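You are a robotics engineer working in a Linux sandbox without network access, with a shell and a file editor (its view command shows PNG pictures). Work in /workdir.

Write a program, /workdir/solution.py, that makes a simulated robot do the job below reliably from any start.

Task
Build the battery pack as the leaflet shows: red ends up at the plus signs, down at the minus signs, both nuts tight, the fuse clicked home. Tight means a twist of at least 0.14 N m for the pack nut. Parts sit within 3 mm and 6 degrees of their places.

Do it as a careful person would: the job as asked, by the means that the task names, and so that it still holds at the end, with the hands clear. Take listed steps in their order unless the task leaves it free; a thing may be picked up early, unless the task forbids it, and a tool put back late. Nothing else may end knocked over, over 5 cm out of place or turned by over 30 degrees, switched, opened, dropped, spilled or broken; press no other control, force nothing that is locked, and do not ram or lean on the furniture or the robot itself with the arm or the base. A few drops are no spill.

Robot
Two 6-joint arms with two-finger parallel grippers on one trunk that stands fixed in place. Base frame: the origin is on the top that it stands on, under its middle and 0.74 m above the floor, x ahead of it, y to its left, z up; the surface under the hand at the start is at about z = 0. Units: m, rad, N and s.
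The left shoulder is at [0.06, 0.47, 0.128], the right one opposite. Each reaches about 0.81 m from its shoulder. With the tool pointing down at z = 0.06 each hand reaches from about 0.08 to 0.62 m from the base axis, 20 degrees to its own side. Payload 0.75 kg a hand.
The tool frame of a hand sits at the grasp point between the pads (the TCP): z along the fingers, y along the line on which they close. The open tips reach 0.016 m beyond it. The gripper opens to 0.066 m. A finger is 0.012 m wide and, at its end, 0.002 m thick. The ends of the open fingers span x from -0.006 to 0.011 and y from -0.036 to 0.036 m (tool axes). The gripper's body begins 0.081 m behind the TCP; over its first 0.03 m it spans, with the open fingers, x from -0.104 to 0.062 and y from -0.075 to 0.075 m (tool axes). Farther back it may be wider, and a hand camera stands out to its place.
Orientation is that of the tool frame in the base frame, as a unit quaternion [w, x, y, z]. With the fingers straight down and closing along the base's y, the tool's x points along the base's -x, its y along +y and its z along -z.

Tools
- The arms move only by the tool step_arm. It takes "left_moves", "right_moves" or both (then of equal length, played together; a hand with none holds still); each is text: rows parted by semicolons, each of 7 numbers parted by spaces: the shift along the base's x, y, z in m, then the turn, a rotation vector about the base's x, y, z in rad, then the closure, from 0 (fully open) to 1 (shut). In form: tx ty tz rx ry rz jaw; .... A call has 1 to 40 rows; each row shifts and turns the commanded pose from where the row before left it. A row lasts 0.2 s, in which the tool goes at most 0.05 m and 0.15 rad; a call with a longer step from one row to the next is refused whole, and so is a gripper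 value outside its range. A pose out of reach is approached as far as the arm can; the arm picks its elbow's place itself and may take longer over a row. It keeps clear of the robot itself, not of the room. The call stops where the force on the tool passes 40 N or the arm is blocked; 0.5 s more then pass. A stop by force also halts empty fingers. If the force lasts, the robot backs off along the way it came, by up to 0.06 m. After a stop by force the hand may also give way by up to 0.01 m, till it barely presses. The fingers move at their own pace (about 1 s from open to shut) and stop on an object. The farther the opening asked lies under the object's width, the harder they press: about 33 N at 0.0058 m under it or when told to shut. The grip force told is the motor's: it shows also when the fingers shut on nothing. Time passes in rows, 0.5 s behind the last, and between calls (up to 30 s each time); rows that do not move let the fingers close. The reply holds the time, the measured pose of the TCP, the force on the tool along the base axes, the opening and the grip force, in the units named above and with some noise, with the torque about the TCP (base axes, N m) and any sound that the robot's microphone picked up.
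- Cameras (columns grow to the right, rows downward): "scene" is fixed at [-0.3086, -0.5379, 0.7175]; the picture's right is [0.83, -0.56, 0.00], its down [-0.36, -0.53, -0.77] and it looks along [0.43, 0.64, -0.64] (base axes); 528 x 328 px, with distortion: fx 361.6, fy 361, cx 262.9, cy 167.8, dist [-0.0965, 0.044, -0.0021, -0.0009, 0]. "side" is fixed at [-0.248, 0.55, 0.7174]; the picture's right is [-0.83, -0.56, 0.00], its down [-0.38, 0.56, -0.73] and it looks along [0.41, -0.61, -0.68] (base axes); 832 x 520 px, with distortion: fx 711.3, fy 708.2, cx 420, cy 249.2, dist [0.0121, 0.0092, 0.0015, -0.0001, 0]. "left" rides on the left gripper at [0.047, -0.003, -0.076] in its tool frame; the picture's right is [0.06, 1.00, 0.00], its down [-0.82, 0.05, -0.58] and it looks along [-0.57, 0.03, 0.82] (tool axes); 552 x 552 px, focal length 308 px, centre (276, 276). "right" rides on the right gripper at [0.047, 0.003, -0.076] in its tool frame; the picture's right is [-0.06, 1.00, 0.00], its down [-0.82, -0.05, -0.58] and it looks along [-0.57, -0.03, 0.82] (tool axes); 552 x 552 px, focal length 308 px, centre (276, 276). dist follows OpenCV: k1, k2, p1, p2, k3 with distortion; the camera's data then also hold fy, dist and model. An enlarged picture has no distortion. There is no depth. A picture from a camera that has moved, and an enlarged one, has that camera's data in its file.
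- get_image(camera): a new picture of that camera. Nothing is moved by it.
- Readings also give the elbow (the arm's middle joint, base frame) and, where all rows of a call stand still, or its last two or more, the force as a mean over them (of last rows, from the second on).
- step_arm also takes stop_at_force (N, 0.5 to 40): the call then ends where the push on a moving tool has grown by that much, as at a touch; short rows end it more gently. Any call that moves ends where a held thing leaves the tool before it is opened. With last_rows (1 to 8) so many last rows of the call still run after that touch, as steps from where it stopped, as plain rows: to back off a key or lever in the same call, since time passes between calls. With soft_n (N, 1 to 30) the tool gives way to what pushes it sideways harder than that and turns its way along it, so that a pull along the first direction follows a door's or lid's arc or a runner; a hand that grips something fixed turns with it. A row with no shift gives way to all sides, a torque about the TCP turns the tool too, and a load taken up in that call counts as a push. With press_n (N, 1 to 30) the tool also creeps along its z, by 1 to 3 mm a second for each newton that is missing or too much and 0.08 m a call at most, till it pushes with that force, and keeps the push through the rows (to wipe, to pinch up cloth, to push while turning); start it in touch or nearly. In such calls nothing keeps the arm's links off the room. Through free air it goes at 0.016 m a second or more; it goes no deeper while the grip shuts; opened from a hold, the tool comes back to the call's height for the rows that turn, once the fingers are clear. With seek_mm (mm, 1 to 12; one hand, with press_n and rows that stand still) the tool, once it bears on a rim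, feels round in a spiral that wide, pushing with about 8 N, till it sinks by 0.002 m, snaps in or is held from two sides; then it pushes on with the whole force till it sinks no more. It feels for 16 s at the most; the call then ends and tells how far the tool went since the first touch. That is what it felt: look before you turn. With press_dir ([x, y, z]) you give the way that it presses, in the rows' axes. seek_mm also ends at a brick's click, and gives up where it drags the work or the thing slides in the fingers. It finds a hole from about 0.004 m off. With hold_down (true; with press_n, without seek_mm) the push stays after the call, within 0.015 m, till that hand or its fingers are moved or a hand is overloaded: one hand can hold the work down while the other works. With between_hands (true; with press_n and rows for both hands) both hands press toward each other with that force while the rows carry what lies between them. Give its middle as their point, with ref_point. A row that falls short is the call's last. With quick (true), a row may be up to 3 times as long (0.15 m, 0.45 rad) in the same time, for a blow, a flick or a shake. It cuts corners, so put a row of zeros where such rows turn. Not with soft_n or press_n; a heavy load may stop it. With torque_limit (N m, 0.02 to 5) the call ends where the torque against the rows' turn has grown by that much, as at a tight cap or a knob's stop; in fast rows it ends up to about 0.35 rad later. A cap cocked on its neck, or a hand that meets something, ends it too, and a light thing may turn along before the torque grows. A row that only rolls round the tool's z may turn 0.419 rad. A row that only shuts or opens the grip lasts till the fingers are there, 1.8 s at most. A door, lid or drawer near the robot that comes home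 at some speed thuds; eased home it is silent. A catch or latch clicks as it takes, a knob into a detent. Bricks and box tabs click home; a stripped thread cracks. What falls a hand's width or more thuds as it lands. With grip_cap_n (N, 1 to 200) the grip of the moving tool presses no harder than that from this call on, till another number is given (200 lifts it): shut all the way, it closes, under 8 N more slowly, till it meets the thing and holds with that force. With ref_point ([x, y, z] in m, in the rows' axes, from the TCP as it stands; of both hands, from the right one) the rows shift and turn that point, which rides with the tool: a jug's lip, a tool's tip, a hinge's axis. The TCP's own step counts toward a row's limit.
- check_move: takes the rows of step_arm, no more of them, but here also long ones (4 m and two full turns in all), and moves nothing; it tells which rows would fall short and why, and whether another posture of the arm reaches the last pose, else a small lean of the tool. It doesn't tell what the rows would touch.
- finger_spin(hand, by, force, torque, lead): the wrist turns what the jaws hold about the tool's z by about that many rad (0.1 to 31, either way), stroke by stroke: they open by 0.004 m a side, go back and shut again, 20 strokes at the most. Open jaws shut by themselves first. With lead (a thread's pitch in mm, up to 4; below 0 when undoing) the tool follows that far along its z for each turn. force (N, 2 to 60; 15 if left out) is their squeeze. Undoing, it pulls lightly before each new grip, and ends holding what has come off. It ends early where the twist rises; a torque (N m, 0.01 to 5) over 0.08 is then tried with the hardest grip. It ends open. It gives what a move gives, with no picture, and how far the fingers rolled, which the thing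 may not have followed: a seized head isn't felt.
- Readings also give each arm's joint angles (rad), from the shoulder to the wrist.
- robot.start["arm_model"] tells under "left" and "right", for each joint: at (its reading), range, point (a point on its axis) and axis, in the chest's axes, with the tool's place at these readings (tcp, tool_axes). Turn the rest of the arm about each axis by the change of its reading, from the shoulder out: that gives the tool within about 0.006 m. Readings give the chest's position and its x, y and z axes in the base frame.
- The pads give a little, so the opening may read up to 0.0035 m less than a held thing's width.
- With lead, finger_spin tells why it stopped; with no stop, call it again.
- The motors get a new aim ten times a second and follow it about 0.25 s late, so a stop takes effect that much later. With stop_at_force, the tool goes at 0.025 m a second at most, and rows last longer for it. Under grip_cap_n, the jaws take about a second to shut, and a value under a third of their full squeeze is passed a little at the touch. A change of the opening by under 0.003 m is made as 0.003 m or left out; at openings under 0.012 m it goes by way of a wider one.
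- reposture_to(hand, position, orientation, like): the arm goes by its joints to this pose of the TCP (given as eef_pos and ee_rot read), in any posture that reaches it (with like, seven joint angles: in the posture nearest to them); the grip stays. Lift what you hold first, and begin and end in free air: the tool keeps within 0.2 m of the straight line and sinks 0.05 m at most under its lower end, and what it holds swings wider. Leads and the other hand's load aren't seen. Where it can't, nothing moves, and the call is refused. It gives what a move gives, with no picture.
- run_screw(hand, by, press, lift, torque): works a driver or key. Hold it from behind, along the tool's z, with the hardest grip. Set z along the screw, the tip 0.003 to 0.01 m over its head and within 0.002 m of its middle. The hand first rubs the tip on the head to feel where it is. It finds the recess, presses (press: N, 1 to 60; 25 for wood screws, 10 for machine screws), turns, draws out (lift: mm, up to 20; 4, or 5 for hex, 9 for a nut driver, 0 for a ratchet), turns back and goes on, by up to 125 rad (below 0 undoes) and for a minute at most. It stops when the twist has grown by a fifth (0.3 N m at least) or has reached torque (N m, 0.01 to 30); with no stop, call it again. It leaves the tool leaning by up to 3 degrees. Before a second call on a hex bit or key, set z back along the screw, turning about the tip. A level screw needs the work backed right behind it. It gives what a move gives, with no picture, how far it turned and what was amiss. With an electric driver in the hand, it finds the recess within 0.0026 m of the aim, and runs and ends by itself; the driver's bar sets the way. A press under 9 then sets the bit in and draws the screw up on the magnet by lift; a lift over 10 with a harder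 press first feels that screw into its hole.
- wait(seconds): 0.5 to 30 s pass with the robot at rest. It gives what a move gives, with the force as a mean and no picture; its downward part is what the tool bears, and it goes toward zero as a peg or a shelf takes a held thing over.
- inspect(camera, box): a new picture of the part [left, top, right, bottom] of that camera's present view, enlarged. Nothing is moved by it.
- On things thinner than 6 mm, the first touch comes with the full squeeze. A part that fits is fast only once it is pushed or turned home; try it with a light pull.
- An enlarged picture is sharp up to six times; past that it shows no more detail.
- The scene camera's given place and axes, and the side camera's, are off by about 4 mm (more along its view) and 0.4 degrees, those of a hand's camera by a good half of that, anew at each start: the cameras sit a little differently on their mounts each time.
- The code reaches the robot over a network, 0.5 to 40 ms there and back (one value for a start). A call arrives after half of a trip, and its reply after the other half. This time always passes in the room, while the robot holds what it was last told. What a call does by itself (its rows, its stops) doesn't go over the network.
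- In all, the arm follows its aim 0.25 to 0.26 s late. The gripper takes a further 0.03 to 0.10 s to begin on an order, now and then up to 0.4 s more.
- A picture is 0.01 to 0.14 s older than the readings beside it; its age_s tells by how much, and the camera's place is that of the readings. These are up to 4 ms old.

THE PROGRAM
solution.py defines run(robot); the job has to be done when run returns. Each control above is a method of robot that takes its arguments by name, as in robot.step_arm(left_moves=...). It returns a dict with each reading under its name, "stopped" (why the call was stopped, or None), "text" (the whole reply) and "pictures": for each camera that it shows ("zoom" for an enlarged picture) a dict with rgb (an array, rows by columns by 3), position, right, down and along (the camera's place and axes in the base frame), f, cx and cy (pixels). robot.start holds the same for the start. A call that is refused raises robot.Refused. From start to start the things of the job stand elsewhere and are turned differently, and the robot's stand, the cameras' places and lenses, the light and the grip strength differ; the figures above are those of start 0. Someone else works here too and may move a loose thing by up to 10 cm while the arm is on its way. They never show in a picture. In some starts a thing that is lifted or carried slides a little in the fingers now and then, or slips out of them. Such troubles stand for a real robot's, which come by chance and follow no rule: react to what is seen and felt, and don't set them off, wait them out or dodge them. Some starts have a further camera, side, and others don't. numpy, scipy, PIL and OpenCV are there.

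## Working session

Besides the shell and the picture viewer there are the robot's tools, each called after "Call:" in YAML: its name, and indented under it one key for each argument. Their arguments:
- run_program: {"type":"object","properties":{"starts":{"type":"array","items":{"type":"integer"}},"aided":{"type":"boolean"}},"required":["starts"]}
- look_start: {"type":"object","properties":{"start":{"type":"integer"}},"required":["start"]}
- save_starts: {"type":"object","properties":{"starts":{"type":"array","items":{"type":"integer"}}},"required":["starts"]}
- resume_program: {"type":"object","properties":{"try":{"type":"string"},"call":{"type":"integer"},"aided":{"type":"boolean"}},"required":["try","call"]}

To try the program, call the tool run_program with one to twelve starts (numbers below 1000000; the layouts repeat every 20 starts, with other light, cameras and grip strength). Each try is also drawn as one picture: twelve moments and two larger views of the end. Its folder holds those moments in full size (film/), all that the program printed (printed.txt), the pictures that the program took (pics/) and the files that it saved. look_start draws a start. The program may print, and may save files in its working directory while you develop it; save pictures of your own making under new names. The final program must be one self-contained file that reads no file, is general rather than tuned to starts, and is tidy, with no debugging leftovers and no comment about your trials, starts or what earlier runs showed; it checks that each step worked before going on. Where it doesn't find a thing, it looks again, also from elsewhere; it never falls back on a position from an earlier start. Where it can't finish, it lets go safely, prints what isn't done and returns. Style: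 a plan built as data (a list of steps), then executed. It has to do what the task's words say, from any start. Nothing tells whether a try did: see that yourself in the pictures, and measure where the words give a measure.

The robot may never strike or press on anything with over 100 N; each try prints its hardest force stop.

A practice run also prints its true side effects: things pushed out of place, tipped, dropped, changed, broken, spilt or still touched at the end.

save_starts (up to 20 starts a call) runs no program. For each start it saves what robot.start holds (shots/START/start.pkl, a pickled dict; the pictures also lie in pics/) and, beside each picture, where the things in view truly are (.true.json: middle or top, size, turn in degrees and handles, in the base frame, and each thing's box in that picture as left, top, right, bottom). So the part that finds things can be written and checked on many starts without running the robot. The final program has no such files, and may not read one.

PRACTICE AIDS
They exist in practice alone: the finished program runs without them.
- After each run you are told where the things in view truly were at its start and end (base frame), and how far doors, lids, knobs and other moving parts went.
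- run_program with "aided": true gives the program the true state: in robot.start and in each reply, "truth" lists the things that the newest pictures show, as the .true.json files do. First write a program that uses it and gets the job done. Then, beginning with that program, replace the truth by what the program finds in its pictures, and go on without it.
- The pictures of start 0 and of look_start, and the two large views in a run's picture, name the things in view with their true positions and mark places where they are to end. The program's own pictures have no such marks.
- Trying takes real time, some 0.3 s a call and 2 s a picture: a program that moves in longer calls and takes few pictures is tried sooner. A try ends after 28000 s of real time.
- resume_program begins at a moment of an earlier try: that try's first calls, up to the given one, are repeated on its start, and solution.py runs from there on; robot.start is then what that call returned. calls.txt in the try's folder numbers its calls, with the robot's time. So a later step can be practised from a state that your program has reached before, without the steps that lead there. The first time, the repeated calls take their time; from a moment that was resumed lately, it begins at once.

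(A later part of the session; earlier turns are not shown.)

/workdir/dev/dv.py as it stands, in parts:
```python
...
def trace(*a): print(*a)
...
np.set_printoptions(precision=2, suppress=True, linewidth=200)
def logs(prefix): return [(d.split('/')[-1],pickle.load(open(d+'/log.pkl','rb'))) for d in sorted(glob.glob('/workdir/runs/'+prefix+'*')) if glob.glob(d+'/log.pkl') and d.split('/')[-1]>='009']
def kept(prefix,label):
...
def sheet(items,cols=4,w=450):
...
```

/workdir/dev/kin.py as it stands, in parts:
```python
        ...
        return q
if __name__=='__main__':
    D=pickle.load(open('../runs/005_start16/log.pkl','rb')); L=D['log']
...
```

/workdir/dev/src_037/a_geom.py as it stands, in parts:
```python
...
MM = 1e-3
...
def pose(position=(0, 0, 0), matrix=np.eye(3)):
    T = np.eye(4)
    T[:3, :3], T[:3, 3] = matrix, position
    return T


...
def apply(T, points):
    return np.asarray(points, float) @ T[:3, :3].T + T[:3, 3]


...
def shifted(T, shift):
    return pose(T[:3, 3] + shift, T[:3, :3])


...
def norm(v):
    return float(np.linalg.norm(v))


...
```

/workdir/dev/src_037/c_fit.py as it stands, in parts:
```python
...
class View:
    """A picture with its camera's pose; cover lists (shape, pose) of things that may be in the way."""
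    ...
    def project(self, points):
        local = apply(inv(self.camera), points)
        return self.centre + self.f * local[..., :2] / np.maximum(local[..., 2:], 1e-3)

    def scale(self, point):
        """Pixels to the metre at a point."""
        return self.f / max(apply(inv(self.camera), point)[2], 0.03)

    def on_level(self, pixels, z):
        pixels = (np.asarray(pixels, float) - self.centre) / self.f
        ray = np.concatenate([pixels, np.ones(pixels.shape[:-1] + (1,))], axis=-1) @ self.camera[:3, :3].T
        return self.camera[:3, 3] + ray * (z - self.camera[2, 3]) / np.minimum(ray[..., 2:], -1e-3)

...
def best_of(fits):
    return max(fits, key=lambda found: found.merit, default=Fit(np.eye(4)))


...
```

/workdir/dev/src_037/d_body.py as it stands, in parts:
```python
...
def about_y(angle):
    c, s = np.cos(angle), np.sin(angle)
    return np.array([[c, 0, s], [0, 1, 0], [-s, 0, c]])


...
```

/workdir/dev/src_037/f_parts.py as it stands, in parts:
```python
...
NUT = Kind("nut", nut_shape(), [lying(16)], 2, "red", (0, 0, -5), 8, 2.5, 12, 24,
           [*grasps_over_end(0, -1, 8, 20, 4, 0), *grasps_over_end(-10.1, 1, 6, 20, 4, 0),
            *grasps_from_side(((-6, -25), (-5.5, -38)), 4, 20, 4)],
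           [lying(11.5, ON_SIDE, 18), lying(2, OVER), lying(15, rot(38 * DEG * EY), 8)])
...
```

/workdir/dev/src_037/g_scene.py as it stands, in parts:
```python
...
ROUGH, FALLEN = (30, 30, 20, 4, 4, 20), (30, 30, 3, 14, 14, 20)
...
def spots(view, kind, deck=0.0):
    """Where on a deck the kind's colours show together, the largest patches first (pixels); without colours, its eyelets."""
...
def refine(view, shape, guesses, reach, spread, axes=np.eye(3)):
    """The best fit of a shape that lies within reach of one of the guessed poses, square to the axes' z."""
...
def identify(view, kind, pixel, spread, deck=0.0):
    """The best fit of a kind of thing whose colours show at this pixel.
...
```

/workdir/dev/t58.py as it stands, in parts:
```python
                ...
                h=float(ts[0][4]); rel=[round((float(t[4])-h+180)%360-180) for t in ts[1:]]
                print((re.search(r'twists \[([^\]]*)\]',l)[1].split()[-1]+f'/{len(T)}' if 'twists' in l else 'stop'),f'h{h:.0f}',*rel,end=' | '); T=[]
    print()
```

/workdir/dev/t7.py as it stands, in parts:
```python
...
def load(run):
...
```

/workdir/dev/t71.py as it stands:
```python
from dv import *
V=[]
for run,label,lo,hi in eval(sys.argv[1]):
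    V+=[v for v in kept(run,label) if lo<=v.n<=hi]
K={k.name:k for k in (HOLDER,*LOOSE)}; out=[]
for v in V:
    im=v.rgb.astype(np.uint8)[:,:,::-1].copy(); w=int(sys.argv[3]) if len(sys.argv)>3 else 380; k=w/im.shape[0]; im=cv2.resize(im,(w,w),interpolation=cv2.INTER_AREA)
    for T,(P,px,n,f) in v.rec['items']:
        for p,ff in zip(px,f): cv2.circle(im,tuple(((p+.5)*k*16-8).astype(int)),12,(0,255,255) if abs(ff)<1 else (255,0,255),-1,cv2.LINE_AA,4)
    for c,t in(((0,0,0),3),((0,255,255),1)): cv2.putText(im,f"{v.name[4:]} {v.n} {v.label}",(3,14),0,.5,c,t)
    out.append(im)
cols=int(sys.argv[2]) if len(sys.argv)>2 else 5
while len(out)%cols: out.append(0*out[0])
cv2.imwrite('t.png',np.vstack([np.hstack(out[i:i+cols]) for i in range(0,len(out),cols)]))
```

```bash
cd /workdir; grep -v "steer\| try\|>>" runs/039_start10/trace.txt | sed -n '/step 11/,$p' | sed "s/\[('holder.*('ck nut', \(\[[^]]*\]\)[^(]*('ck nut', \(\[[^]]*\]\).*/ nuts \1 \2/" | cut -c1-190 | head -150
```

```text
[416   673] ==== step 11 put on the first nut
[418   675]   sight holder 0.623 278 moved [-0.32  0.66 -0.63  0.19 -0.   -0.1 ] [250.35  22.13  -0.63]
[418   675]   sight nut 0.158 12 moved [ 1.82  7.27 -0.72 -1.13  0.58  0.  ] [301.17  11.69  93.6 ]
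[418   675] ISIN empty nut False
[418   675] pick nut right [ 221.32 -142.26   15.57] yaw -165.134
[421   682]   sight nut 0.724 55 moved [-0.31 -2.81 -1.12  5.45 -2.08  5.6 ] [ 221.01 -145.07   14.46]
[425   688]   closed on nut right 0.018 [ 0.05 -0.6  -0.35 -0.11  0.15  0.21]
[427   691] FORCED SLIP nut [232.34 -90.72 112.67]
[429   694] TROUBLE the nut slipped out of the fingers
[441   710]   surveyed [(True, array([263.96, -68.8 ,  14.43]), array([-0.43, -0.19,  0.88])), (True, array([ 228.17, -190.38,   15.45]), array([-0.44, -0.04,  0.9 ]))] [('ck nut', [266, -73
[443   719]   sight holder 0.718 324 moved [ 0.16 -0.59 -0.46  0.1  -0.26 -0.17] [250.5   22.19  -0.62]
[443   719]   sight nut 0.132 10 moved [ 4.32 18.42 -0.77  0.1   0.    0.  ] [303.73  22.98  93.62]
[446   726]   examine nut 0.736 [265.21 -69.78  14.31] [0. 0. 1.] [('ck nut', [266, -73, 7], -9.0, 0), ('ck nut', [229, -195, 7], -126.0, 0)]
[446   726] pick nut right [265.21 -69.78  14.31] yaw -134.989
[448   732]   sight nut 0.934 71 moved [ 0.68 -0.38 -1.46 -0.03  0.57 -0.  ] [265.89 -70.16  12.84]
[453   739]   closed on nut right 0.019 [ 0.07 -0.61 -0.93 -0.56  0.26 -0.14]
[456   745]   in hand nut 0.962 50 off [ 0.48  0.01  1.03  0.14 -0.3  -0.  ] 0.019
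[457   745]   sight holder 0.404 90 moved [-0.57 -1.07  0.3  -0.11  0.07  0.56] [249.93  21.12  -0.32]
[457   745] TROUBLE the holder is not where it was
[468   762]   surveyed [(True, array([  69.18, -180.97,  290.93]), array([0.01, 0.01, 1.  ])), (False, array([ 228.17, -190.38,   15.45]), array([-0.44, -0.04,  0.9 ]))] [('ck nut', [68, -18
[468   762] aside nut [  80.  -180.    12.9]
[474   782]   examine nut 0.697 [  80.33 -179.53   14.13] [ 0. -0.  1.] [('ck nut', [80, -181, 7], -53.0, 0), ('ck nut', [229, -195, 7], -126.0, 0)]
[476   785]   sight holder 0.667 296 moved [ 0.72 -0.29 -0.42 -0.07 -0.21 -0.26] [250.49  22.1   -0.51]
[476   785]   sight nut 0.105 8 moved [ 3.03 20.76 -0.    0.04 -0.05 -0.  ] [302.49  25.41  94.49]
[479   791]   examine nut 0.71 [  80.22 -179.2    12.4 ] [-0.24  0.23  0.94] [('ck nut', [80, -181, 7], -53.0, 0), ('ck nut', [229, -195, 7], -126.0, 0)]
[479   791] pick nut right [  80.22 -179.2    12.4 ] yaw -42.457
[481   800]   sight nut 0.803 61 moved [ 1.05  0.42  3.03  7.94  9.51 -0.83] [  81.28 -178.78   15.43]
[486   807]   closed on nut right 0.018 [-0.88  0.82  0.07 -0.24  0.01 -0.05]
[489   813]   in hand nut 0.898 44 off [ 0.56  0.1   2.69  0.29 -5.65  0.  ] 0.018
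[490   813]   sight holder 0.669 196 moved [ 0.99  0.64 -0.14 -0.01  0.05  0.07] [251.49  22.73  -0.65]
[491   813]   guide 0.906 29 [ 0.66 -0.31  0.01  0.    0.    0.  ]
[493   816]   in hand nut 0.939 46 off [-0.17 -0.01  0.37  0.32 -0.75  0.07] 0.018
[494   816]   sight holder 0.617 171 moved [ 0.12  0.06  0.38  0.19 -0.01  0.05] [251.6   22.79  -0.27]
[495   816]   guide 0.812 26 [ 0.66 -0.41  0.    0.    0.    0.  ]
[495   816]   views differ [ 0.14 -0.13  0.33  0.19 -0.01  0.05]
[507   830]   over [ 0.11  0.81  0.83  0.39  0.03 -0.  ]
[509   833]   entered [-0.53  0.04 -7.3  -0.3   0.42 -0.13]
[513   841]   in hand nut 0.633 31 off [ 0.61  0.06 -0.38  0.01 -3.71 -0.01] 0.018
[514   841]   sight holder 0.562 132 moved [-1.76 -1.59 -0.74 -0.1   0.    0.11] [249.84  21.2   -1.01]
[515   841]   guide 0.594 19 [ 0.69 -0.35 -0.   -0.    0.   -0.  ]
[517   844]   in hand nut 0.673 33 off [ 0.02 -0.08  0.04 -0.24 -0.53 -0.09] 0.018
[518   844]   sight holder 0.659 180 moved [-0.03  0.13  0.17 -0.13 -0.   -0.05] [249.81  21.33  -0.84]
[519   844]   guide 0.688 22 [ 0.6  -0.34  0.    0.    0.    0.  ]
[519   844]   views differ [-0.51  0.83  0.21 -0.13 -0.   -0.05]
[527   854]   over [-0.18 -0.12  0.13  0.04  0.12  0.39]
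[529   857]   entered [-0.61 -0.78 -1.19 -0.09  0.18 -0.4 ]
[530   858]   down 0.005 [ 0.2   0.63 -0.29 -0.12  0.1  -0.35]
[531   858]   in hand nut 0.694 34 off [-0.72  0.03  0.73 -0.08  0.88 -0.03] 0.018
[531   858]   held at [ 0.32 -0.72  4.71  0.45  0.85  0.38]
[535   864]   sight holder 0.612 177 moved [ 0.95  0.18 -0.1   0.31 -0.21 -0.44] [250.76  21.52  -0.94]
[535   864]   sight nut 0.776 59 moved [-0.79  0.45  5.36 -2.31 -4.47 -0.  ] [298.57   3.87  99.49]
[535   864]   seated [-0.79  0.45  5.36 -2.31 -4.47 -0.  ]
[538   871]   sight holder 0.742 299 moved [-0.29  0.98  1.28 -0.05  0.19 -0.21] [250.47  22.49   0.34]
[538   871]   sight nut 0.923 12 moved [ 4.58 -3.11 -4.85 -0.23  0.16  0.  ] [303.9    1.19  90.41]
[538   871]   seated [ 4.58 -3.11 -4.85 -0.23  0.16  0.  ]
[538   871] ISIN filled nut False
[538   871] ==== step 12 run the first nut down
[540   877]   sight nut 0.868 66 moved [-0.36 -0.58 -0.59  0.    0.02  0.  ] [298.96   3.71  99.67]
[547   892]   sight nut 0.882 67 moved [-0.01  0.42  0.33  0.01  0.02  0.  ] [298.95   4.13 100.01]
[549   894]   stroke 4.622 None 5.006  nuts [300, 0, 93] [229, -195, 7]
[552   902]   sight nut 0.908 69 moved [ 0.49  0.24 -1.31  0.02 -0.02 -0.  ] [299.44   4.37  98.69]
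[552   902]   stroke 4.623 None 3.691  nuts [301, 0, 92] [229, -195, 7]
[555   911]   sight nut 0.934 71 moved [-0.15 -0.46 -0.25 -0.02  0.02  0.  ] [299.29   3.91  98.44]
[555   911]   stroke 4.619 None 3.439  nuts [301, 0, 92] [229, -195, 7]
[558   920]   sight nut 0.921 70 moved [ 0.37  0.23 -0.47 -0.04 -0.02 -0.  ] [299.66   4.14  97.97]
[558   920]   stroke 4.617 None 2.974  nuts [301, 0, 91] [229, -195, 7]
[561   928]   sight nut 0.961 73 moved [-0.23 -0.08 -0.55 -0.   -0.01 -0.  ] [299.43   4.06  97.43]
[561   928]   stroke 4.62 None 2.428  nuts [301, 0, 91] [229, -195, 7]
[564   938]   sight nut 0.961 73 moved [ 0.47 -0.33 -0.66  0.02  0.06  0.  ] [299.9    3.73  96.77]
[567   941]   stroke 4.622 None 1.766  nuts [301, 0, 90] [229, -195, 7]
[570   945]   sight holder 0.876 373 moved [ 2.55  2.5  -0.56  0.05 -0.09 -3.07] [253.02  24.99  -0.22]
[570   945] ==== step 13 put on the second nut
[572   946]   sight holder 0.906 378 moved [-0.08  0.19 -0.06 -0.04 -0.02 -0.06] [252.94  25.18  -0.28]
[572   946]   sight nut 0.184 14 moved [-5.38 -5.24 -0.69 -0.05  0.14  0.  ] [199.55  40.01  94.01]
[572   946] ISIN empty nut False
[580   957]   surveyed [(True, array([ 228.52, -190.33,   15.89]), array([-0.42, -0.03,  0.91]))] [('ck nut', [301, 0, 90], -23.0, 0), ('ck nut', [229, -195, 7], -126.0, 0)]
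[580   957] pick nut right [ 228.52 -190.33   15.89] yaw -47.594
[582   964]   sight nut 0.855 65 moved [ 1.89 -1.1  -3.2  -2.64 24.9  -1.27] [ 230.4  -191.42   12.69]
[588   973]   closed on nut right 0.018 [-0.87 -1.37 -3.44 -0.13  0.27  0.42]
[591   981] TROUBLE the nut slipped out of the fingers
[603  1000]   surveyed [(True, array([ 128.41, -118.89,   15.87]), array([-0.13, -0.1 ,  0.99]))] [('ck nut', [301, 0, 90], -23.0, 0), ('ck nut', [230, -191, 38], -125.0, 1)]
[605  1007]   sight holder 0.792 342 moved [-0.07 -0.25 -0.27  0.02 -0.1  -0.16] [252.41  24.49  -0.09]
[605  1007]   sight nut 0.0 0 moved [ -0.81   7.38 -19.44   5.4    1.     0.  ] [203.83  52.42  75.47]
[608  1013]   examine nut 0.697 [ 128.57 -119.22   12.51] [ 0. -0.  1.] [('ck nut', [301, 0, 90], -23.0, 0), ('ck nut', [230, -191, 38], -125.0, 1)]
[608  1013] pick nut right [ 128.57 -119.22   12.51] yaw -97.254
[610  1018]   sight nut 0.789 60 moved [ 1.72  0.09 -2.99 -2.46  1.35  0.01] [ 130.29 -119.13    9.53]
[614  1024]   closed on nut right 0.018 [ 0.34  0.09 -0.19  0.26 -0.05 -0.01]
[617  1031]   in hand nut 0.714 35 off [-0.   -0.07  0.51 -0.24  5.49 -0.  ] 0.018
[618  1031]   sight holder 0.584 149 moved [ 0.37 -0.08  0.22  0.04 -0.03  0.01] [252.78  24.41   0.12]
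[619  1031]   guide 0.531 17 [-0.2   0.04  0.    0.   -0.    0.  ]
[621  1033]   in hand nut 0.673 33 off [-0.16 -0.01  0.35 -0.37  0.78  0.07] 0.018
[622  1033]   sight holder 0.624 126 moved [ 0.68  0.27 -0.31  0.12 -0.05  0.19] [253.46  24.68  -0.18]
[623  1033]   guide 0.812 26 [ 0.31 -0.01  0.    0.    0.   -0.  ]
[623  1033]   views differ [ 0.25  0.04 -0.3   0.12 -0.05  0.19]
[629  1042]   over [ 0.02  0.05  0.23  0.58 -0.06  0.19]
[631  1044]   entered [-0.07 -0.95 -2.91 -0.04  0.08 -0.07]
[632  1045]   down 0.005 [ 0.44 -0.37 -0.51  0.07  0.01 -0.07]
[633  1045]   in hand nut 0.812 39 off [ 0.71  0.04 -1.57 -0.34  0.65  0.08] 0.018
[633  1045]   held at [ 0.14  0.85  7.17  0.71 -0.08 -0.04]
[637  1051]   sight holder 0.807 339 moved [ 0.07  0.01 -0.49  0.1   0.06 -0.11] [253.53  24.69  -0.68]
[637  1051]   sight nut 0.671 51 moved [-0.59  0.6  -1.96 -0.42  2.56  0.01] [205.11  45.31  92.44]
[637  1051]   seated [-0.59  0.6  -1.96 -0.42  2.56  0.01]
[640  1058]   sight holder 0.677 274 moved [-1.32  0.81  0.73  0.07  0.07 -0.27] [252.2   25.5    0.05]
[640  1058]   sight nut 0.645 49 moved [-0.23  0.52 -1.95 -0.35 -0.08  0.  ] [204.36  46.15  93.27]
[640  1058]   seated [-0.23  0.52 -1.95 -0.35 -0.08  0.  ]
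[642  1061]   sight holder 0.711 357 moved [ 0.35 -0.79 -0.07 -0.24 -0.04  0.15] [252.55  24.7   -0.01]
[642  1061]   sight nut 0.646 42 moved [-0.19  0.9  -2.35  0.52  1.05  0.01] [204.62  46.01  92.68]
[642  1061]   seated [-0.19  0.9  -2.35  0.52  1.05  0.01]
[642  1061] ISIN filled nut True
[642  1061] ==== step 14 run the second nut down
[644  1067]   sight nut 0.776 59 moved [-0.33  0.79 -6.52 -0.01 -0.02 -0.  ] [204.48  45.89  93.51]
[646  1068]   sight nut 0.724 55 moved [ 0.21  0.1  -0.62 -0.02 -0.01 -0.  ] [204.69  45.99  92.89]
[652  1081]   sight nut 0.684 52 moved [ 1.48  4.56 -0.34  0.    0.02  0.  ] [206.17  50.56  92.55]
[653  1082]   stroke 4.714 None -2.45  nuts [309, 19, 90] [208, 47, 89]
[656  1089]   sight nut 0.697 53 moved [ 0.46  0.43 -0.07  0.   -0.02 -0.  ] [206.63  50.98  92.48]
[657  1090]   stroke 4.699 None -2.524  nuts [309, 19, 90] [208, 47, 89]
[662  1098]   sight nut 0.724 55 moved [-0.65 -0.3   0.26 -0.03 -0.03 -0.  ] [205.98  50.68  92.74]
[666  1104]   stroke 0.861 stopped in row 4 (left hand): the torque grew by the amount asked; the -2.264  nuts [308, 19, 90] [208, 47, 89]
[669  1112]   sight nut 0.737 56 moved [-1.13  0.82  0.59 -0.01 -0.01 -0.  ] [204.85  51.5   93.32]
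[672  1115]   stroke 4.706 None -1.676  nuts [307, 18, 90] [207, 48, 89]
[677  1130]   sight nut 0.816 62 moved [-0.23 -4.57  0.24  0.01  0.07  0.  ] [204.62  46.93  93.56]
[683  1138]   stroke 3.817 stopped in row 13 (left hand): the torque grew by the amount asked; th -1.438  nuts [307, 16, 90] [206, 43, 89]
[688  1147]   sight nut 0.811 60 moved [ 7.81 -4.6   0.   -0.04 -0.01  0.  ] [212.42  42.33  93.57]
[690  1148]   sight nut 0.724 55 moved [ 0.25 -0.04 -1.03 -0.02 -0.01 -0.  ] [212.67  42.29  92.54]
[693  1153]   stroke 1.523 stopped in row 5 (left hand): the held thing left the tool; the comman -2.459  nuts [315, 13, 90] [214, 39, 89]
[698  1168]   sight nut 0.776 59 moved [ 0.51  0.43  0.29 -0.02 -0.    0.  ] [213.18  42.72  92.83]
[701  1172]   stroke 3.992 stopped in row 13 (left hand): the torque grew by the amount asked; th -2.165  nuts [315, 12, 90] [215, 39, 89]
[706  1184]   sight nut 0.789 60 moved [ 0.14  0.76  0.36 -0.01  0.03 -0.  ] [213.32  43.48  93.19]
[710  1189]   stroke 2.729 stopped in row 9 (left hand): the torque grew by the amount asked; the -1.807  nuts [316, 12, 90] [215, 40, 89]
[711  1191] TROUBLE the nut does not run down
[723  1209]   surveyed [] [('ck nut', [316, 12, 90], -14.0, 0), ('ck nut', [215, 40, 89], -41.0, 180)]
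[723  1209] holder to [240.  20.] 165.425 from [264.46  29.92] 165.425
[723  1209] pick holder left [264.46  29.92   0.31] yaw 165.425
[725  1214]   sight holder 0.739 221 moved [ 0.15 -0.22 -0.55  0.13 -0.16 -0.26] [264.61  29.71  -0.24]
[730  1222]   closed on holder left 0.052 [-0.21  0.29  0.61 -0.1   0.27 -0.14]
[736  1230]   sight holder 0.749 224 moved [ 0.36  0.12 -0.26  0.12 -0.02 -0.28] [240.36  20.12  -0.26]
[739  1236]   sight nut 0.711 54 moved [-0.96  0.39 -6.98 -0.01  0.03  0.  ] [189.11  33.64  92.78]
[741  1237]   sight nut 0.697 53 moved [-0.02  0.19  0.46 -0.01 -0.01 -0.  ] [189.09  33.84  93.24]
[751  1252]   sight nut 0.658 50 moved [ 1.37 -3.42 -0.46 -0.01  0.    0.  ] [190.45  30.42  92.77]
[754  1257]   stroke 0.961 stopped in row 5 (left hand): the torque grew by the amount asked; the -2.227  nuts [293, 1, 90] [193, 27, 89]
[759  1268]   sight nut 0.697 53 moved [-0.33 -0.07  0.32  0.    0.    0.  ] [190.12  30.35  93.09]
[762  1272]   stroke 2.704 stopped in row 9 (left hand): the torque grew by the amount asked; the -1.906  nuts [293, 1, 90] [192, 27, 89]
[767  1287]   sight nut 0.645 49 moved [-0.07 -0.89 -0.22  0.02  0.01  0.  ] [190.06  29.46  92.88]
[771  1292]   stroke 4.097 stopped in row 13 (left hand): the torque grew by the amount asked; th -2.121  nuts [293, 1, 90] [192, 26, 89]
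[776  1303]   sight nut 0.592 45 moved [ 2.25 -3.13  0.29 -0.01 -0.01 -0.  ] [192.31  26.33  93.17]
[779  1308]   stroke 2.103 stopped in row 7 (left hand): the held thing left the tool; the comman -1.829  nuts [295, -1, 90] [195, 23, 89]
[784  1318]   sight nut 0.645 49 moved [-0.33 -0.1  -0.48 -0.    0.02  0.  ] [191.98  26.23  92.69]
[789  1325]   stroke 2.105 stopped in row 8 (left hand): the torque grew by the amount asked; the -2.309  nuts [295, -1, 90] [194, 23, 89]
[792  1332]   sight nut 0.579 44 moved [ 0.09 -0.42  0.07  0.03  0.03  0.  ] [192.07  25.81  92.77]
[793  1334]   stroke 4.111 None -2.235  nuts [295, -1, 90] [194, 22, 89]
```

```bash
cd /workdir/dev; python t71.py "[('039_start10','examine|sight nut|in hand nut',440,460),('039_start10','examine|sight nut|in hand nut',580,622),('039_start10','sight nut',637,646)]" 5 300
```

```text
(no output)
```

View /workdir/dev/t.png

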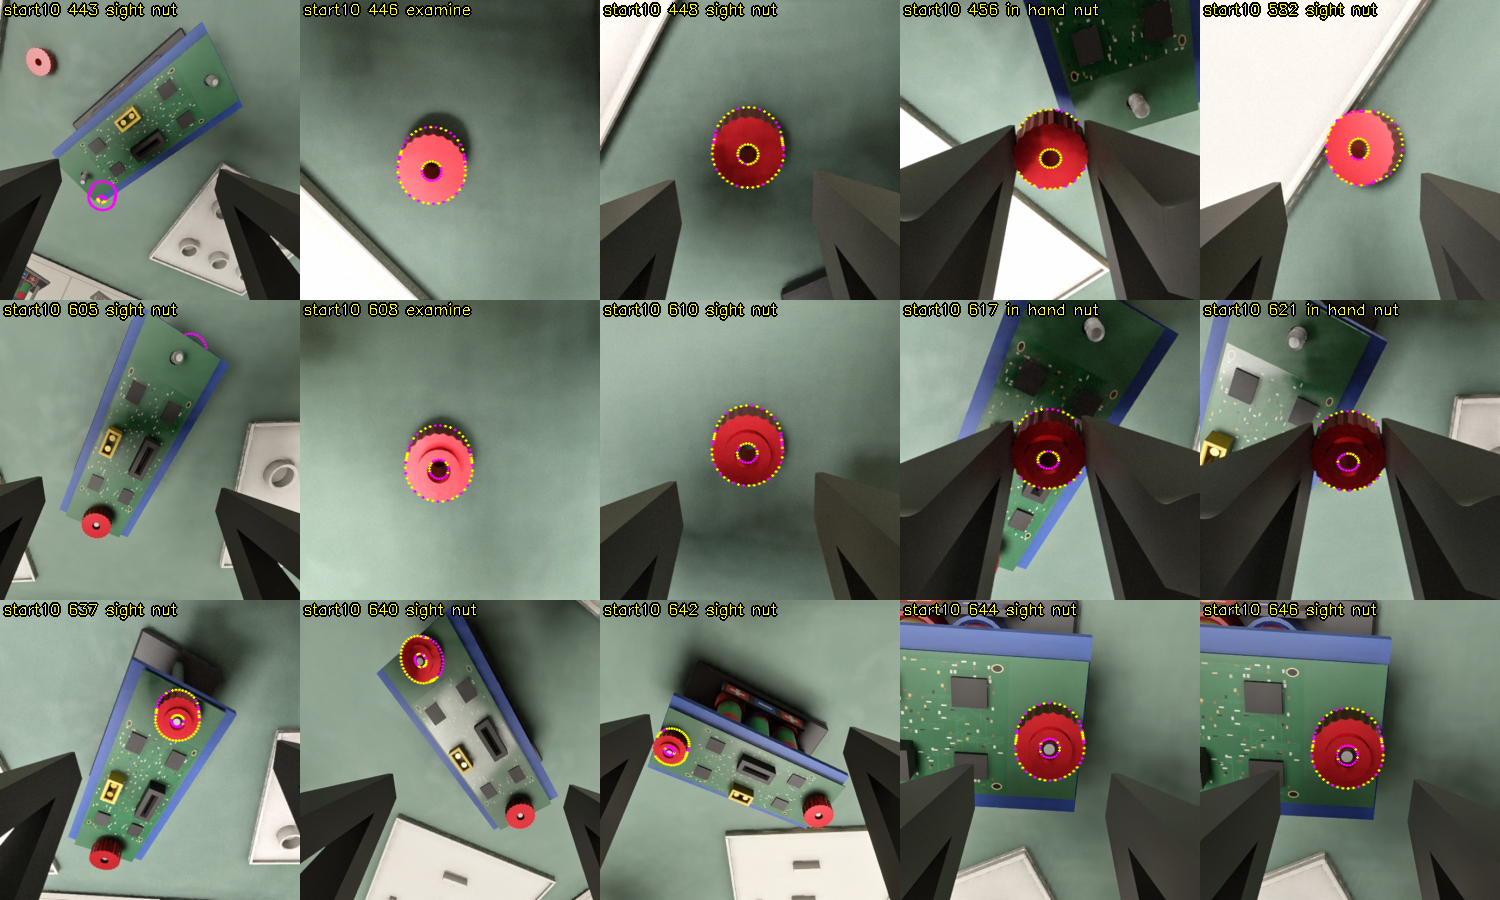

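```bash
cd /workdir/dev; sed -n 80,170p src/c_fit.py; cat > t94.py <<'EOF'
from dv import *
v=[v for v in kept('039_start10','examine') if v.n==608][0]
kind=NUT
for pixel in spots(v,NUT)[:1]:
    fits=[]
    for rest in kind.rests+kind.falls:
        marks=[apply(T,kind.mark) for T in rest]
        g=[shifted(T,v.on_level(pixel,m[2])-m) for T,m in zip(rest,marks)]
        f=refine(v,kind.shape,g,kind.reach,FALLEN); fits.append(f); print(f.merit,f.count,f.evidence,f.pose[:3,3]/MM,f.pose[:3,2])
    found=best_of(fits)
    fl=found.pose@pose(kind.mark,about_y(np.pi))@pose(-kind.mark)
    f=refine(v,kind.shape,[fl],0.003,FALLEN); print('flip',f.merit,f.count,f.evidence,f.pose[:3,3]/MM,f.pose[:3,2])
    g=identify(v,kind,pixel,FALLEN); print('id',g.merit,g.count,g.evidence,g.pose[:3,3]/MM,g.pose[:3,2])
    sheet([(v,[(kind.shape,x.pose)]) for x in (fits[0],fits[2],f,g)],4,400)
EOF
python t94.py
```

```text
def find_edges(view, shape, T, reach):
    """For each visible edge point, how far out along its normal the edge is seen (pixels), or nan."""
    points, pixels, normals, paints = view.outline(shape, T)
    if not len(points):
        return points, pixels, normals, np.zeros(0)
    offsets = np.arange(-reach - 1, reach + 1.01, 0.5)
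    profile = view.sample(pixels[:, None] + offsets[None, :, None] * normals[:, None])
    score, offsets = contrast(profile[:, :-4] - profile[:, 4:], paints), offsets[2:-2]
    peaks = (score[:, 1:-1] >= score[:, :-2]) & (score[:, 1:-1] > score[:, 2:]) & (score[:, 1:-1] > 9)
    liking = peaks * np.sqrt(np.abs(score[:, 1:-1])) * np.exp(-0.5 * (offsets[1:-1] / reach) ** 2)
    best, rows = liking.argmax(1) + 1, np.arange(len(points))
    before, top, after = (score[rows, best + k] for k in (-1, 0, 1))
    found = offsets[best] + 0.25 * (before - after) / np.minimum(before - 2 * top + after, -1e-6)
    return points, pixels, normals, np.where(peaks.any(1), found, np.nan)


def snap(view, shape, guesses, reach, across=EZ):
    """Slide each guessed pose by up to reach, square to across, to where its edges match; the best come first."""
    flats = swing(EZ, across)[:, :2].T
    span = reach * view.scale(guesses[0][:3, 3])
    steps = int(np.clip(span / 1.5, 2, 14))
    slides = np.array([pair for pair in itertools.product(range(-steps, steps + 1), repeat=2)
                       if np.hypot(*pair) <= steps]) @ flats * reach / steps
    stride = round(max(1.5, span / steps) * 2) / 2
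    ranked = []
    for T in guesses:
        points, _, normals, paints = view.outline(shape, T)
        if len(points) < 12:
            continue
        some = slice(None, None, max(1, len(points) // 120))
        pixels, out = view.project(apply(T, points[some])[:, None] + slides), stride * normals[some, None]
        step = view.sample(pixels - out, 0.6 * stride) - view.sample(pixels + out, 0.6 * stride)
        score = np.clip(contrast(step, paints[some]), -10, 35).mean(0) * len(points) / (len(points) + 15)
        score *= 1 - 0.15 * np.sum(slides ** 2, axis=1) / reach ** 2
        ranked.append((score.max(), shifted(T, slides[score.argmax()])))
    return [T for _, T in sorted(ranked, key=lambda pair: -pair[0])]


class Fit:
    """A fitted pose, the share and number of edge points that agree, and what they tell (information)."""

    def __init__(self, T, share=0.0, count=0, information=np.zeros((6, 6))):
        self.pose, self.share, self.count, self.information = T, share, count, information

    @property
    def merit(self):
        return self.share * self.count / (self.count + 8)

    @property
    def evidence(self):
        return self.share * self.count


def best_of(fits):
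    return max(fits, key=lambda found: found.merit, default=Fit(np.eye(4)))


def fit(view, shape, T, spread, prior=None, reaches=(6, 4, 3, 2, 2), axes=np.eye(3)):
    """Fit the shape's pose; spread is how far it may be from prior, along (mm) and about (degrees) the axes."""
    prior = T if prior is None else prior
    to_axes = np.kron(np.eye(2), axes.T @ prior[:3, :3]) / (np.array(spread) * np.repeat([MM, DEG], 3))[:, None]
    stiffness = to_axes.T @ to_axes
    for reach in reaches:
        points, pixels, normals, gaps = find_edges(view, shape, T, reach)
        total, seen = len(gaps), np.isfinite(gaps)
        if seen.sum() < 8:
            return Fit(T)
        points, pixels, normals, gaps = points[seen], pixels[seen], normals[seen], gaps[seen]
        moved = points + 1e-6 * np.concatenate([np.eye(3)[:, None] + 0 * points, np.cross(np.eye(3)[:, None], points)])
        slopes = 1e6 * np.sum((view.project(apply(T, moved)) - pixels) * normals, axis=2).T
        away, step = six_of(inv(prior) @ T), np.zeros(6)
        for scale in np.geomspace(reach, max(0.7, reach / 4), 5):
            weights = 1 / (1 + ((gaps - slopes @ step) / scale) ** 2) ** 2
            information = slopes.T @ (weights[:, None] * slopes)
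            step = np.linalg.solve(information + stiffness, slopes.T @ (weights * gaps) - stiffness @ away)
        T = T @ nudge(step)
    agree = int(np.sum(np.abs(gaps - slopes @ step) < max(1.0, 0.25 * MM * view.scale(T[:3, 3]))))
    return Fit(T, agree / total, agree, information)


def polish(view, shape, found, spread, prior, tilts):
    """Try the fit again from poses tilted by each of these angles, since a steep view tells little of the tilt."""
    for tilt in tilts:
        middle = pose(apply(found.pose, shape.middle * (1, 1, 0.6)))
        turns = [pose(matrix=rot(tilt * DEG * np.array([np.cos(way), np.sin(way), 0]))) for way in np.arange(6) * 60 * DEG]
        found = best_of([found] + [fit(view, shape, middle @ turn @ inv(middle) @ found.pose, spread, prior, (5, 3, 2, 2))
                                   for turn in turns])
    return found
0.7225563909774436 62 50.578947368421055 [ 128.67 -119.39   12.52] [ 0.   -0.03  1.  ]
0.3728423475258918 36 16.40506329113924 [ 125.69 -117.39    7.34] [-0.8   0.53  0.29]
0.574635241301908 64 41.37373737373738 [ 128.75 -119.09    2.52] [ 0.05  0.   -1.  ]
0.735544848035582 63 52.223684210526315 [ 128.76 -119.36   12.32] [ 0.01 -0.02  1.  ]
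flip 0.5704225352112676 63 40.5 [ 128.95 -119.2     2.04] [ 0.06  0.   -1.  ]
id 0.735544848035582 63 52.223684210526315 [ 128.44 -119.13   13.27] [ 0. -0.  1.]
```

View /workdir/dev/t.png

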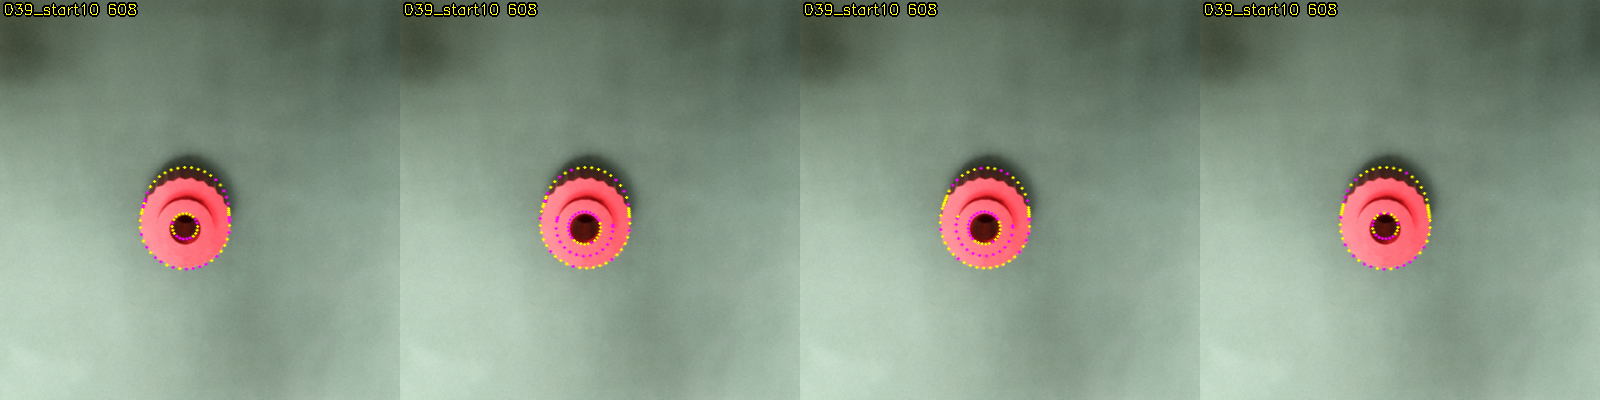

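```bash
cd /workdir/dev; sed -n 1,226p src/b_shape.py; grep -h "examine nut" ../runs/0[2-9]*/trace.txt | wc -l; grep "examine nut" ../runs/0[2-9]*/trace.txt | grep ", 1[5-8][0-9])" | cut -c1-220
```

```text
# ---------------------------------------------------------------- shapes: their edges, what they hide, their room

# A paint is a mix of red, green and blue that is higher on a surface than around it.
RED = (1.0, -0.6, -0.45)
GREEN = (-0.7, 1.0, -0.6)
BLUE = (-0.6, -0.5, 1.0)
ORANGE = (1.0, -0.1, -0.9)
YELLOW = (0.5, 0.3, -0.9)
RED_RIM = (1.0, -0.3, -0.3)
BLUE_RIM = (-0.4, 0.0, 1.0)
DARK = (-0.2, -0.5, -0.2)
WHITE = (0.5, -0.2, 0.3)
NOT_BLUE = (0.6, 0.4, -0.9)
NOT_GREEN = (0.7, -1.0, 0.15)
ANY = (0.0, 0.0, 0.0)
NO_EDGE = np.zeros((0, 12))


def minus(paint):
    return tuple(-c for c in paint)


def straight_edge(a, b, inward, paint, gap):
    """Rows of point, tangent, inward direction and paint."""
    a, b = np.array(a, float), np.array(b, float)
    count = max(1, int(round(norm(b - a) / gap)))
    points = a + np.outer((np.arange(count) + 0.5) / count, b - a)
    return np.hstack([points, np.tile(np.r_[unit(b - a), inward, paint], (count, 1))])


def round_edge(x, y, z, radius, paint, gap):
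    count = max(12, int(round(2 * np.pi * radius / gap)))
    turn = (np.arange(count) + 0.5) * 2 * np.pi / count
    out = np.c_[np.cos(turn), np.sin(turn), np.zeros(count)]
    return np.hstack([out * radius + (x, y, z), np.cross(EZ, out), -out, np.tile(paint, (count, 1))])


class Mark:
    """Edges without a body: they show wherever nothing hides them, and only to an eye that they face squarely enough."""

    solid = False

    def __init__(self, rows, facing=None, squarely=0.2):
        self.rows, self.facing, self.squarely = rows, facing, squarely

    def edges(self, eye):
        faces = self.facing is None or unit(eye - self.rows[0, :3]) @ self.facing > self.squarely
        return self.rows if faces else NO_EDGE


class Solid:
    """The convex hull of some corners (mm).

    Without foot, the edges that it stands on, in its shadow, are left out. A glossy back shows no paint from below.
    """

    solid = True

    def __init__(self, corners, paint=None, gap=3.0, foot=True, glossy_back=False):
        hull = ConvexHull(np.array(corners) * MM)
        self.corners, self.triangles, self.glossy_back = hull.points, hull.points[hull.simplices], glossy_back
        self.faces = np.unique(hull.equations.round(9), axis=0)
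        rims = [np.zeros((0, 18))]
        for i, j in ((i, j) for i, near in enumerate(hull.neighbors) for j in near if paint and i < j):
            one, other = hull.equations[[i, j], :3]
            if norm(one - other) > 1e-6 and (foot or one[2] + other[2] > -1e-6):
                ends = hull.points[np.intersect1d(hull.simplices[i], hull.simplices[j])]
                rows = straight_edge(*ends, -one - other, paint, gap * MM)
                rims.append(np.hstack([rows, np.tile(np.r_[one, other], (len(rows), 1))]))
        self.rims = np.vstack(rims)

    def edges(self, eye):
        one, other = (np.sum((eye - self.rims[:, :3]) * self.rims[:, k:k + 3], axis=1) > 0 for k in (12, 15))
        return self.rims[one != other, :12] * np.repeat([1, not (self.glossy_back and eye[2] < 0)], [9, 3])

    def hides(self, points, eye):
        height = points @ self.faces[:, :3].T + self.faces[:, 3] + 1e-4
        rate = (eye - points) @ self.faces[:, :3].T
        cross = -height / np.where(np.abs(rate) < 1e-12, 1e-12, rate)
        return np.where(rate < 0, cross, 0).max(1) < np.where(rate >= 0, cross, 1).min(1)

    def distance(self, points):
        return (points @ self.faces[:, :3].T + self.faces[:, 3]).max(1)

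    def skin(self, gap):
        points = []
        for triangle in self.triangles:
            count = int(np.linalg.norm(triangle - np.roll(triangle, 1, axis=0), axis=1).max() / gap) + 1
            shares = [(i, j, count - i - j) for i in range(count + 1) for j in range(count + 1 - i)]
            points.append(np.array(shares) @ triangle / count)
        points = np.vstack([self.corners, *points])
        return points[np.unique((points / gap).round(), axis=0, return_index=True)[1]]


class Rod:
    """A cylinder along the part's z (mm); ends names the ends whose outline shows."""

    solid = True

    def __init__(self, x, y, zs, radius, paint=None, ends=(0, 1), gap=2.0):
        self.at, self.zs, self.radius = np.array([x, y]) * MM, np.array(zs) * MM, radius * MM
        self.paint, self.ends, self.gap = paint, ends, gap * MM
        self.corners = np.array(list(itertools.product((x - radius, x + radius), (y - radius, y + radius), zs))) * MM

    def edges(self, eye):
        if self.paint is None:
            return NO_EDGE
        rows, to_eye = [NO_EDGE], eye[:2] - self.at
        if norm(to_eye) > 1.3 * self.radius:
            for side in (-1, 1):
                turn = np.arctan2(to_eye[1], to_eye[0]) + side * np.arccos(self.radius / norm(to_eye))
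                out = np.array([np.cos(turn), np.sin(turn)])
                ends = [np.r_[self.at + self.radius * out, z] for z in self.zs]
                rows.append(straight_edge(*ends, np.r_[-out, 0], self.paint, self.gap))
        for end in self.ends:
            ring = round_edge(*self.at, self.zs[end], self.radius, self.paint, self.gap)
            wall_shows = np.sum((ring[:, :3] - eye) * ring[:, 6:9], axis=1) > 0
            face_shows = (eye[2] - self.zs[end]) * (2 * end - 1) > 0
            ring[:, 8] = 1 - 2 * end
            rows.append(ring[wall_shows != face_shows])
        return np.vstack(rows)

    def hides(self, points, eye):
        way, off = eye - points, points[:, :2] - self.at
        way[np.abs(way) < 1e-9] = 1e-9
        a, b = np.sum(way[:, :2] ** 2, axis=1), np.sum(way[:, :2] * off, axis=1)
        root = b * b - a * (np.sum(off ** 2, axis=1) - (self.radius - 1e-4) ** 2)
        half = np.sqrt(np.maximum(root, 0))
        z0, z1 = (self.zs[0] + 1e-4 - points[:, 2]) / way[:, 2], (self.zs[1] - 1e-4 - points[:, 2]) / way[:, 2]
        enter = np.maximum.reduce([(-b - half) / a, np.minimum(z0, z1), np.zeros(len(a))])
        leave = np.minimum.reduce([(-b + half) / a, np.maximum(z0, z1), np.ones(len(a))])
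        return (root > 0) & (enter < leave)

    def distance(self, points):
        out = np.linalg.norm(points[:, :2] - self.at, axis=1) - self.radius
        return np.maximum.reduce([out, self.zs[0] - points[:, 2], points[:, 2] - self.zs[1]])

    def skin(self, gap):
        levels = np.linspace(*self.zs, int(np.ptp(self.zs) / gap) + 2)
        return np.vstack([round_edge(*self.at, z, self.radius, ANY, gap)[:, :3] for z in levels])


def box(xs, ys, zs, *look, **more):
    return Solid(list(itertools.product(xs, ys, zs)), *look, **more)


def bevelled(xs, ys, zs, bevel, *look, **more):
    spans = np.array([xs, ys, zs], float)
    return Solid([corner for axis in np.eye(3)
                  for corner in itertools.product(*(spans + np.outer(1 - axis, (bevel, -bevel))))], *look, **more)


def disc(x, y, z, radius, paint, gap=2.0, facing=None):
    return Mark(round_edge(x * MM, y * MM, z * MM, radius * MM, paint, gap * MM), facing)


def band(z, radius, paint):
    """A border round a cylinder, with the paint above it."""
    rows = round_edge(0, 0, z * MM, radius * MM, paint, 1.5 * MM)
    rows[:, 6:9] = EZ
    return Mark(rows)


def polygon(corners, paint, gap, *facing):
    corners = np.array(corners) * MM
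    return Mark(np.vstack([straight_edge(a, b, unit(corners.mean(0) - (a + b) / 2), paint, gap * MM)
                           for a, b in zip(corners, np.roll(corners, -1, axis=0))]), *facing)


def patch(xs, ys, z, paint, gap=2.0):
    return polygon([(xs[0], ys[0], z), (xs[1], ys[0], z), (xs[1], ys[1], z), (xs[0], ys[1], z)], paint, gap)


class Shape:
    """Pieces in one frame."""

    def __init__(self, *pieces):
        self.pieces, self.solids = pieces, [piece for piece in pieces if piece.solid]
        self.corners = np.vstack([piece.corners for piece in self.solids] or [np.zeros(3)])
        self.middle = (self.corners.min(0) + self.corners.max(0)) / 2
        self.radius = np.linalg.norm(self.corners - self.middle, axis=1).max()

    def edges(self, eye):
        rows = np.vstack([piece.edges(eye) for piece in self.pieces])
        return rows[~self.hides(rows[:, :3], eye)]

    def hides(self, points, eye):
        hidden, way = np.zeros(len(points), bool), points - eye
        off = np.linalg.norm(np.cross(way, self.middle - eye), axis=1)
        near = np.flatnonzero(off <= self.radius * np.linalg.norm(way, axis=1))
        for piece in self.solids if len(near) else ():
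            hidden[near] |= piece.hides(points[near], eye)
        return hidden

    def distance(self, points):
        """How far each point is from the shape, at the least."""
        distance = np.linalg.norm(points - self.middle, axis=1) - self.radius
        near = np.flatnonzero(distance < 0.03)
        if len(near):
            distance[near] = np.min([piece.distance(points[near]) for piece in self.solids], axis=0)
        return distance

    def skin(self, gap):
        return np.vstack([piece.skin(gap) for piece in self.solids])


class Placed:
    """A shape as a piece of another one; unless it is shown, it only hides things and takes room."""

    solid = True

    def __init__(self, shape, T, shown):
        self.shape, self.pose, self.back, self.shown = shape, T, inv(T), shown
        self.corners = apply(T, shape.corners)

    def edges(self, eye):
        if not self.shown:
            return NO_EDGE
        rows, turn = self.shape.edges(apply(self.back, eye)), self.back[:3, :3]
        return np.hstack([apply(self.pose, rows[:, :3]), rows[:, 3:6] @ turn, rows[:, 6:9] @ turn, rows[:, 9:]])

    def hides(self, points, eye):
        return self.shape.hides(apply(self.back, points), apply(self.back, eye))

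    def distance(self, points):
        return self.shape.distance(apply(self.back, points))
82
../runs/030_start21/trace.txt:[440   874]   examine nut 0.785 [167.22 -84.16   5.56] [-0. -0. -1.] [('ck nut', [255, 22, 90], -137.0, 0), ('ck nut', [173, -88, 11], 47.0, 180)]
../runs/030_start25/trace.txt:[415   862]   examine nut 0.695 [218.05 -42.85   1.2 ] [-0. -0. -1.] [('ck nut', [214, -39, 7], 64.0, 180), ('ck nut', [202, -164, 11], 173.0, 0)]
../runs/030_start25/trace.txt:[483   991]   examine nut 0.685 [219.29 -42.79   0.74] [-0. -0. -1.] [('ck nut', [214, -39, 7], 64.0, 180), ('ck nut', [293, 0, 90], 19.0, 0)]
../runs/038_start0/trace.txt:[510   882]   examine nut None [126.31 -34.56  40.82] [-0.33 -0.81  0.48] [('ck nut', [170, 53, 90], 47.0, 0), ('ck nut', [-17, -176, 7], 71.0, 180)]
../runs/038_start0/trace.txt:[537   950]   examine nut None [137.82  18.94  37.68] [ 0.96 -0.29  0.  ] [('ck nut', [170, 53, 90], 47.0, 0), ('ck nut', [-17, -176, 7], 71.0, 180)]
../runs/038_start0/trace.txt:[567  1016]   examine nut None [140.67   5.68  32.71] [-0.04 -0.75 -0.66] [('ck nut', [252, 51, 90], 62.0, 0), ('ck nut', [-17, -176, 7], 71.0, 180)]
../runs/038_start0/trace.txt:[609  1092]   examine nut 0.788 [ -17.   -177.65   11.23] [-0. -0.  1.] [('ck nut', [254, 52, 90], 62.0, 0), ('ck nut', [-17, -176, 7], 71.0, 180)]
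../runs/038_start11/trace.txt:[487   811]   examine nut 0.745 [ 370.25 -111.      0.45] [-0. -0. -1.] [('ck nut', [365, -111, 8], -59.0, 169), ('ck nut', [189, -2, 90], 161.0, 0)]
../runs/038_start17/trace.txt:[466   759]   examine nut 0.723 [ 151.08 -117.22   16.86] [ 0.1  -0.4   0.91] [('ck nut', [148, -111, 13], 178.0, 162), ('ck nut', [163, 40, 90], -117.0, 0)]
../runs/038_start17/trace.txt:[485   795]   examine nut 0.71 [ 150.93 -117.39   16.16] [ 0.09 -0.39  0.92] [('ck nut', [148, -111, 13], 178.0, 162), ('ck nut', [163, 40, 90], -117.0, 0)]
../runs/038_start17/trace.txt:[504   831]   examine nut 0.615 [ 150.57 -113.48    6.75] [-0.03  0.33 -0.95] [('ck nut', [148, -111, 13], 178.0, 162), ('ck nut', [163, 40, 90], -117.0, 0)]
../runs/038_start18/trace.txt:[391   643]   examine nut 0.814 [ 176.84 -133.39   17.66] [-0. -0.  1.] [('ck nut', [187, -99, 11], 50.0, 180), ('ck nut', [168, -135, 11], -90.0, 0)]
../runs/038_start18/trace.txt:[393   646]   examine nut 0.742 [195.22 -97.65   4.62] [-0.  0. -1.] [('ck nut', [187, -99, 11], 50.0, 180), ('ck nut', [168, -135, 11], -90.0, 0)]
../runs/038_start18/trace.txt:[466   769]   examine nut 0.702 [196.22 -97.49   4.28] [ 0.  0. -1.] [('ck nut', [187, -99, 11], 50.0, 180), ('ck nut', [273, 7, 90], 14.0, 0)]
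```

```bash
cd /workdir/dev; cat > t95.py <<'EOF'
from dv import *
import ast,gc
out=[]
for d in sorted(glob.glob('/workdir/runs/0[3-9]*')):
    try: L=[l for l in open(d+'/trace.txt') if 'examine nut' in l and 'None' not in l]
    except: continue
    if not L: continue
    name=d.split('/')[-1]
    want={}
    for l in L:
        n=int(l[1:l.index(']')].split()[0]); p=np.array(re.findall(r'\[([^\]]*)\]',l)[1].split(),float); tr=ast.literal_eval(l[l.index('[('):]) if '[(' in l else []
        if not tr: continue
        t=min(tr,key=lambda t:norm(np.array(t[1][:2])-p[:2]))
        if norm(np.array(t[1][:2])-p[:2])<15: want[n]=t
    _logs=logs
    def logs(prefix,d=d,name=name): return [(name,pickle.load(open(d+'/log.pkl','rb')))]
    import dv; dv.logs=logs
    for v in dv.kept(name,'examine'):
        if v.n in want:
            out.append(dict(name=name,n=v.n,rec={k:v.rec[k] for k in('rgb','f','cx','cy','camera')},T=v.T,truth=want[v.n]))
    gc.collect()
pickle.dump(out,open('nuts.pkl','wb')); print(len(out), sorted(o['truth'][3] for o in out))
EOF
python t95.py; cat > t96.py <<'EOF'
from dv import *
D=pickle.load(open('nuts.pkl','rb'))
def mk(o):
    r=o['rec']; v=View(dict(rgb=cv2.imdecode(np.frombuffer(r['rgb'],np.uint8),1)[:,:,::-1],f=r['f'],cx=r['cx'],cy=r['cy']),r['camera']); v.name,v.n=o['name'],o['n']; return v
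if __name__=='__main__':
    out=[]
    for o in sorted(D,key=lambda o:-o['truth'][3]):
        v=mk(o); c=v.project(apply(o['T'],NUT.mark)); s=int(0.016*v.scale(o['T'][:3,3]))
        im=cv2.resize(cv2.getRectSubPix(v.rgb.astype(np.uint8),(2*s,2*s),tuple(map(float,c))),(160,160),interpolation=cv2.INTER_CUBIC)[:,:,::-1].copy()
        cv2.putText(im,f"{o['name'][1:3]}/{o['name'][9:]} {o['truth'][3]} {o['T'][2,2]:.1f}",(2,12),0,.42,(0,255,255),1); out.append(im)
    while len(out)%10: out.append(0*out[0])
    cv2.imwrite('t.png',np.vstack([np.hstack(out[i:i+10]) for i in range(0,len(out),10)]))
EOF
python t96.py
```

```text
Traceback (most recent call last):
  File "/workdir/dev/t95.py", line 18, in <module>
    for v in dv.kept(name,'examine'):
             ~~~~~~~^^^^^^^^^^^^^^^^
  File "/workdir/dev/dv.py", line 9, in kept
    for name,L in logs(prefix):
                  ~~~~^^^^^^^^
  File "/workdir/dev/t95.py", line 16, in logs
    def logs(prefix,d=d,name=name): return [(name,pickle.load(open(d+'/log.pkl','rb')))]
                                                              ~~~~^^^^^^^^^^^^^^^^^^^
FileNotFoundError: [Errno 2] No such file or directory: '/workdir/runs/030_start20/log.pkl'
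Traceback (most recent call last):
  File "/workdir/dev/t96.py", line 2, in <module>
    D=pickle.load(open('nuts.pkl','rb'))
                  ~~~~^^^^^^^^^^^^^^^^^
FileNotFoundError: [Errno 2] No such file or directory: 'nuts.pkl'
```

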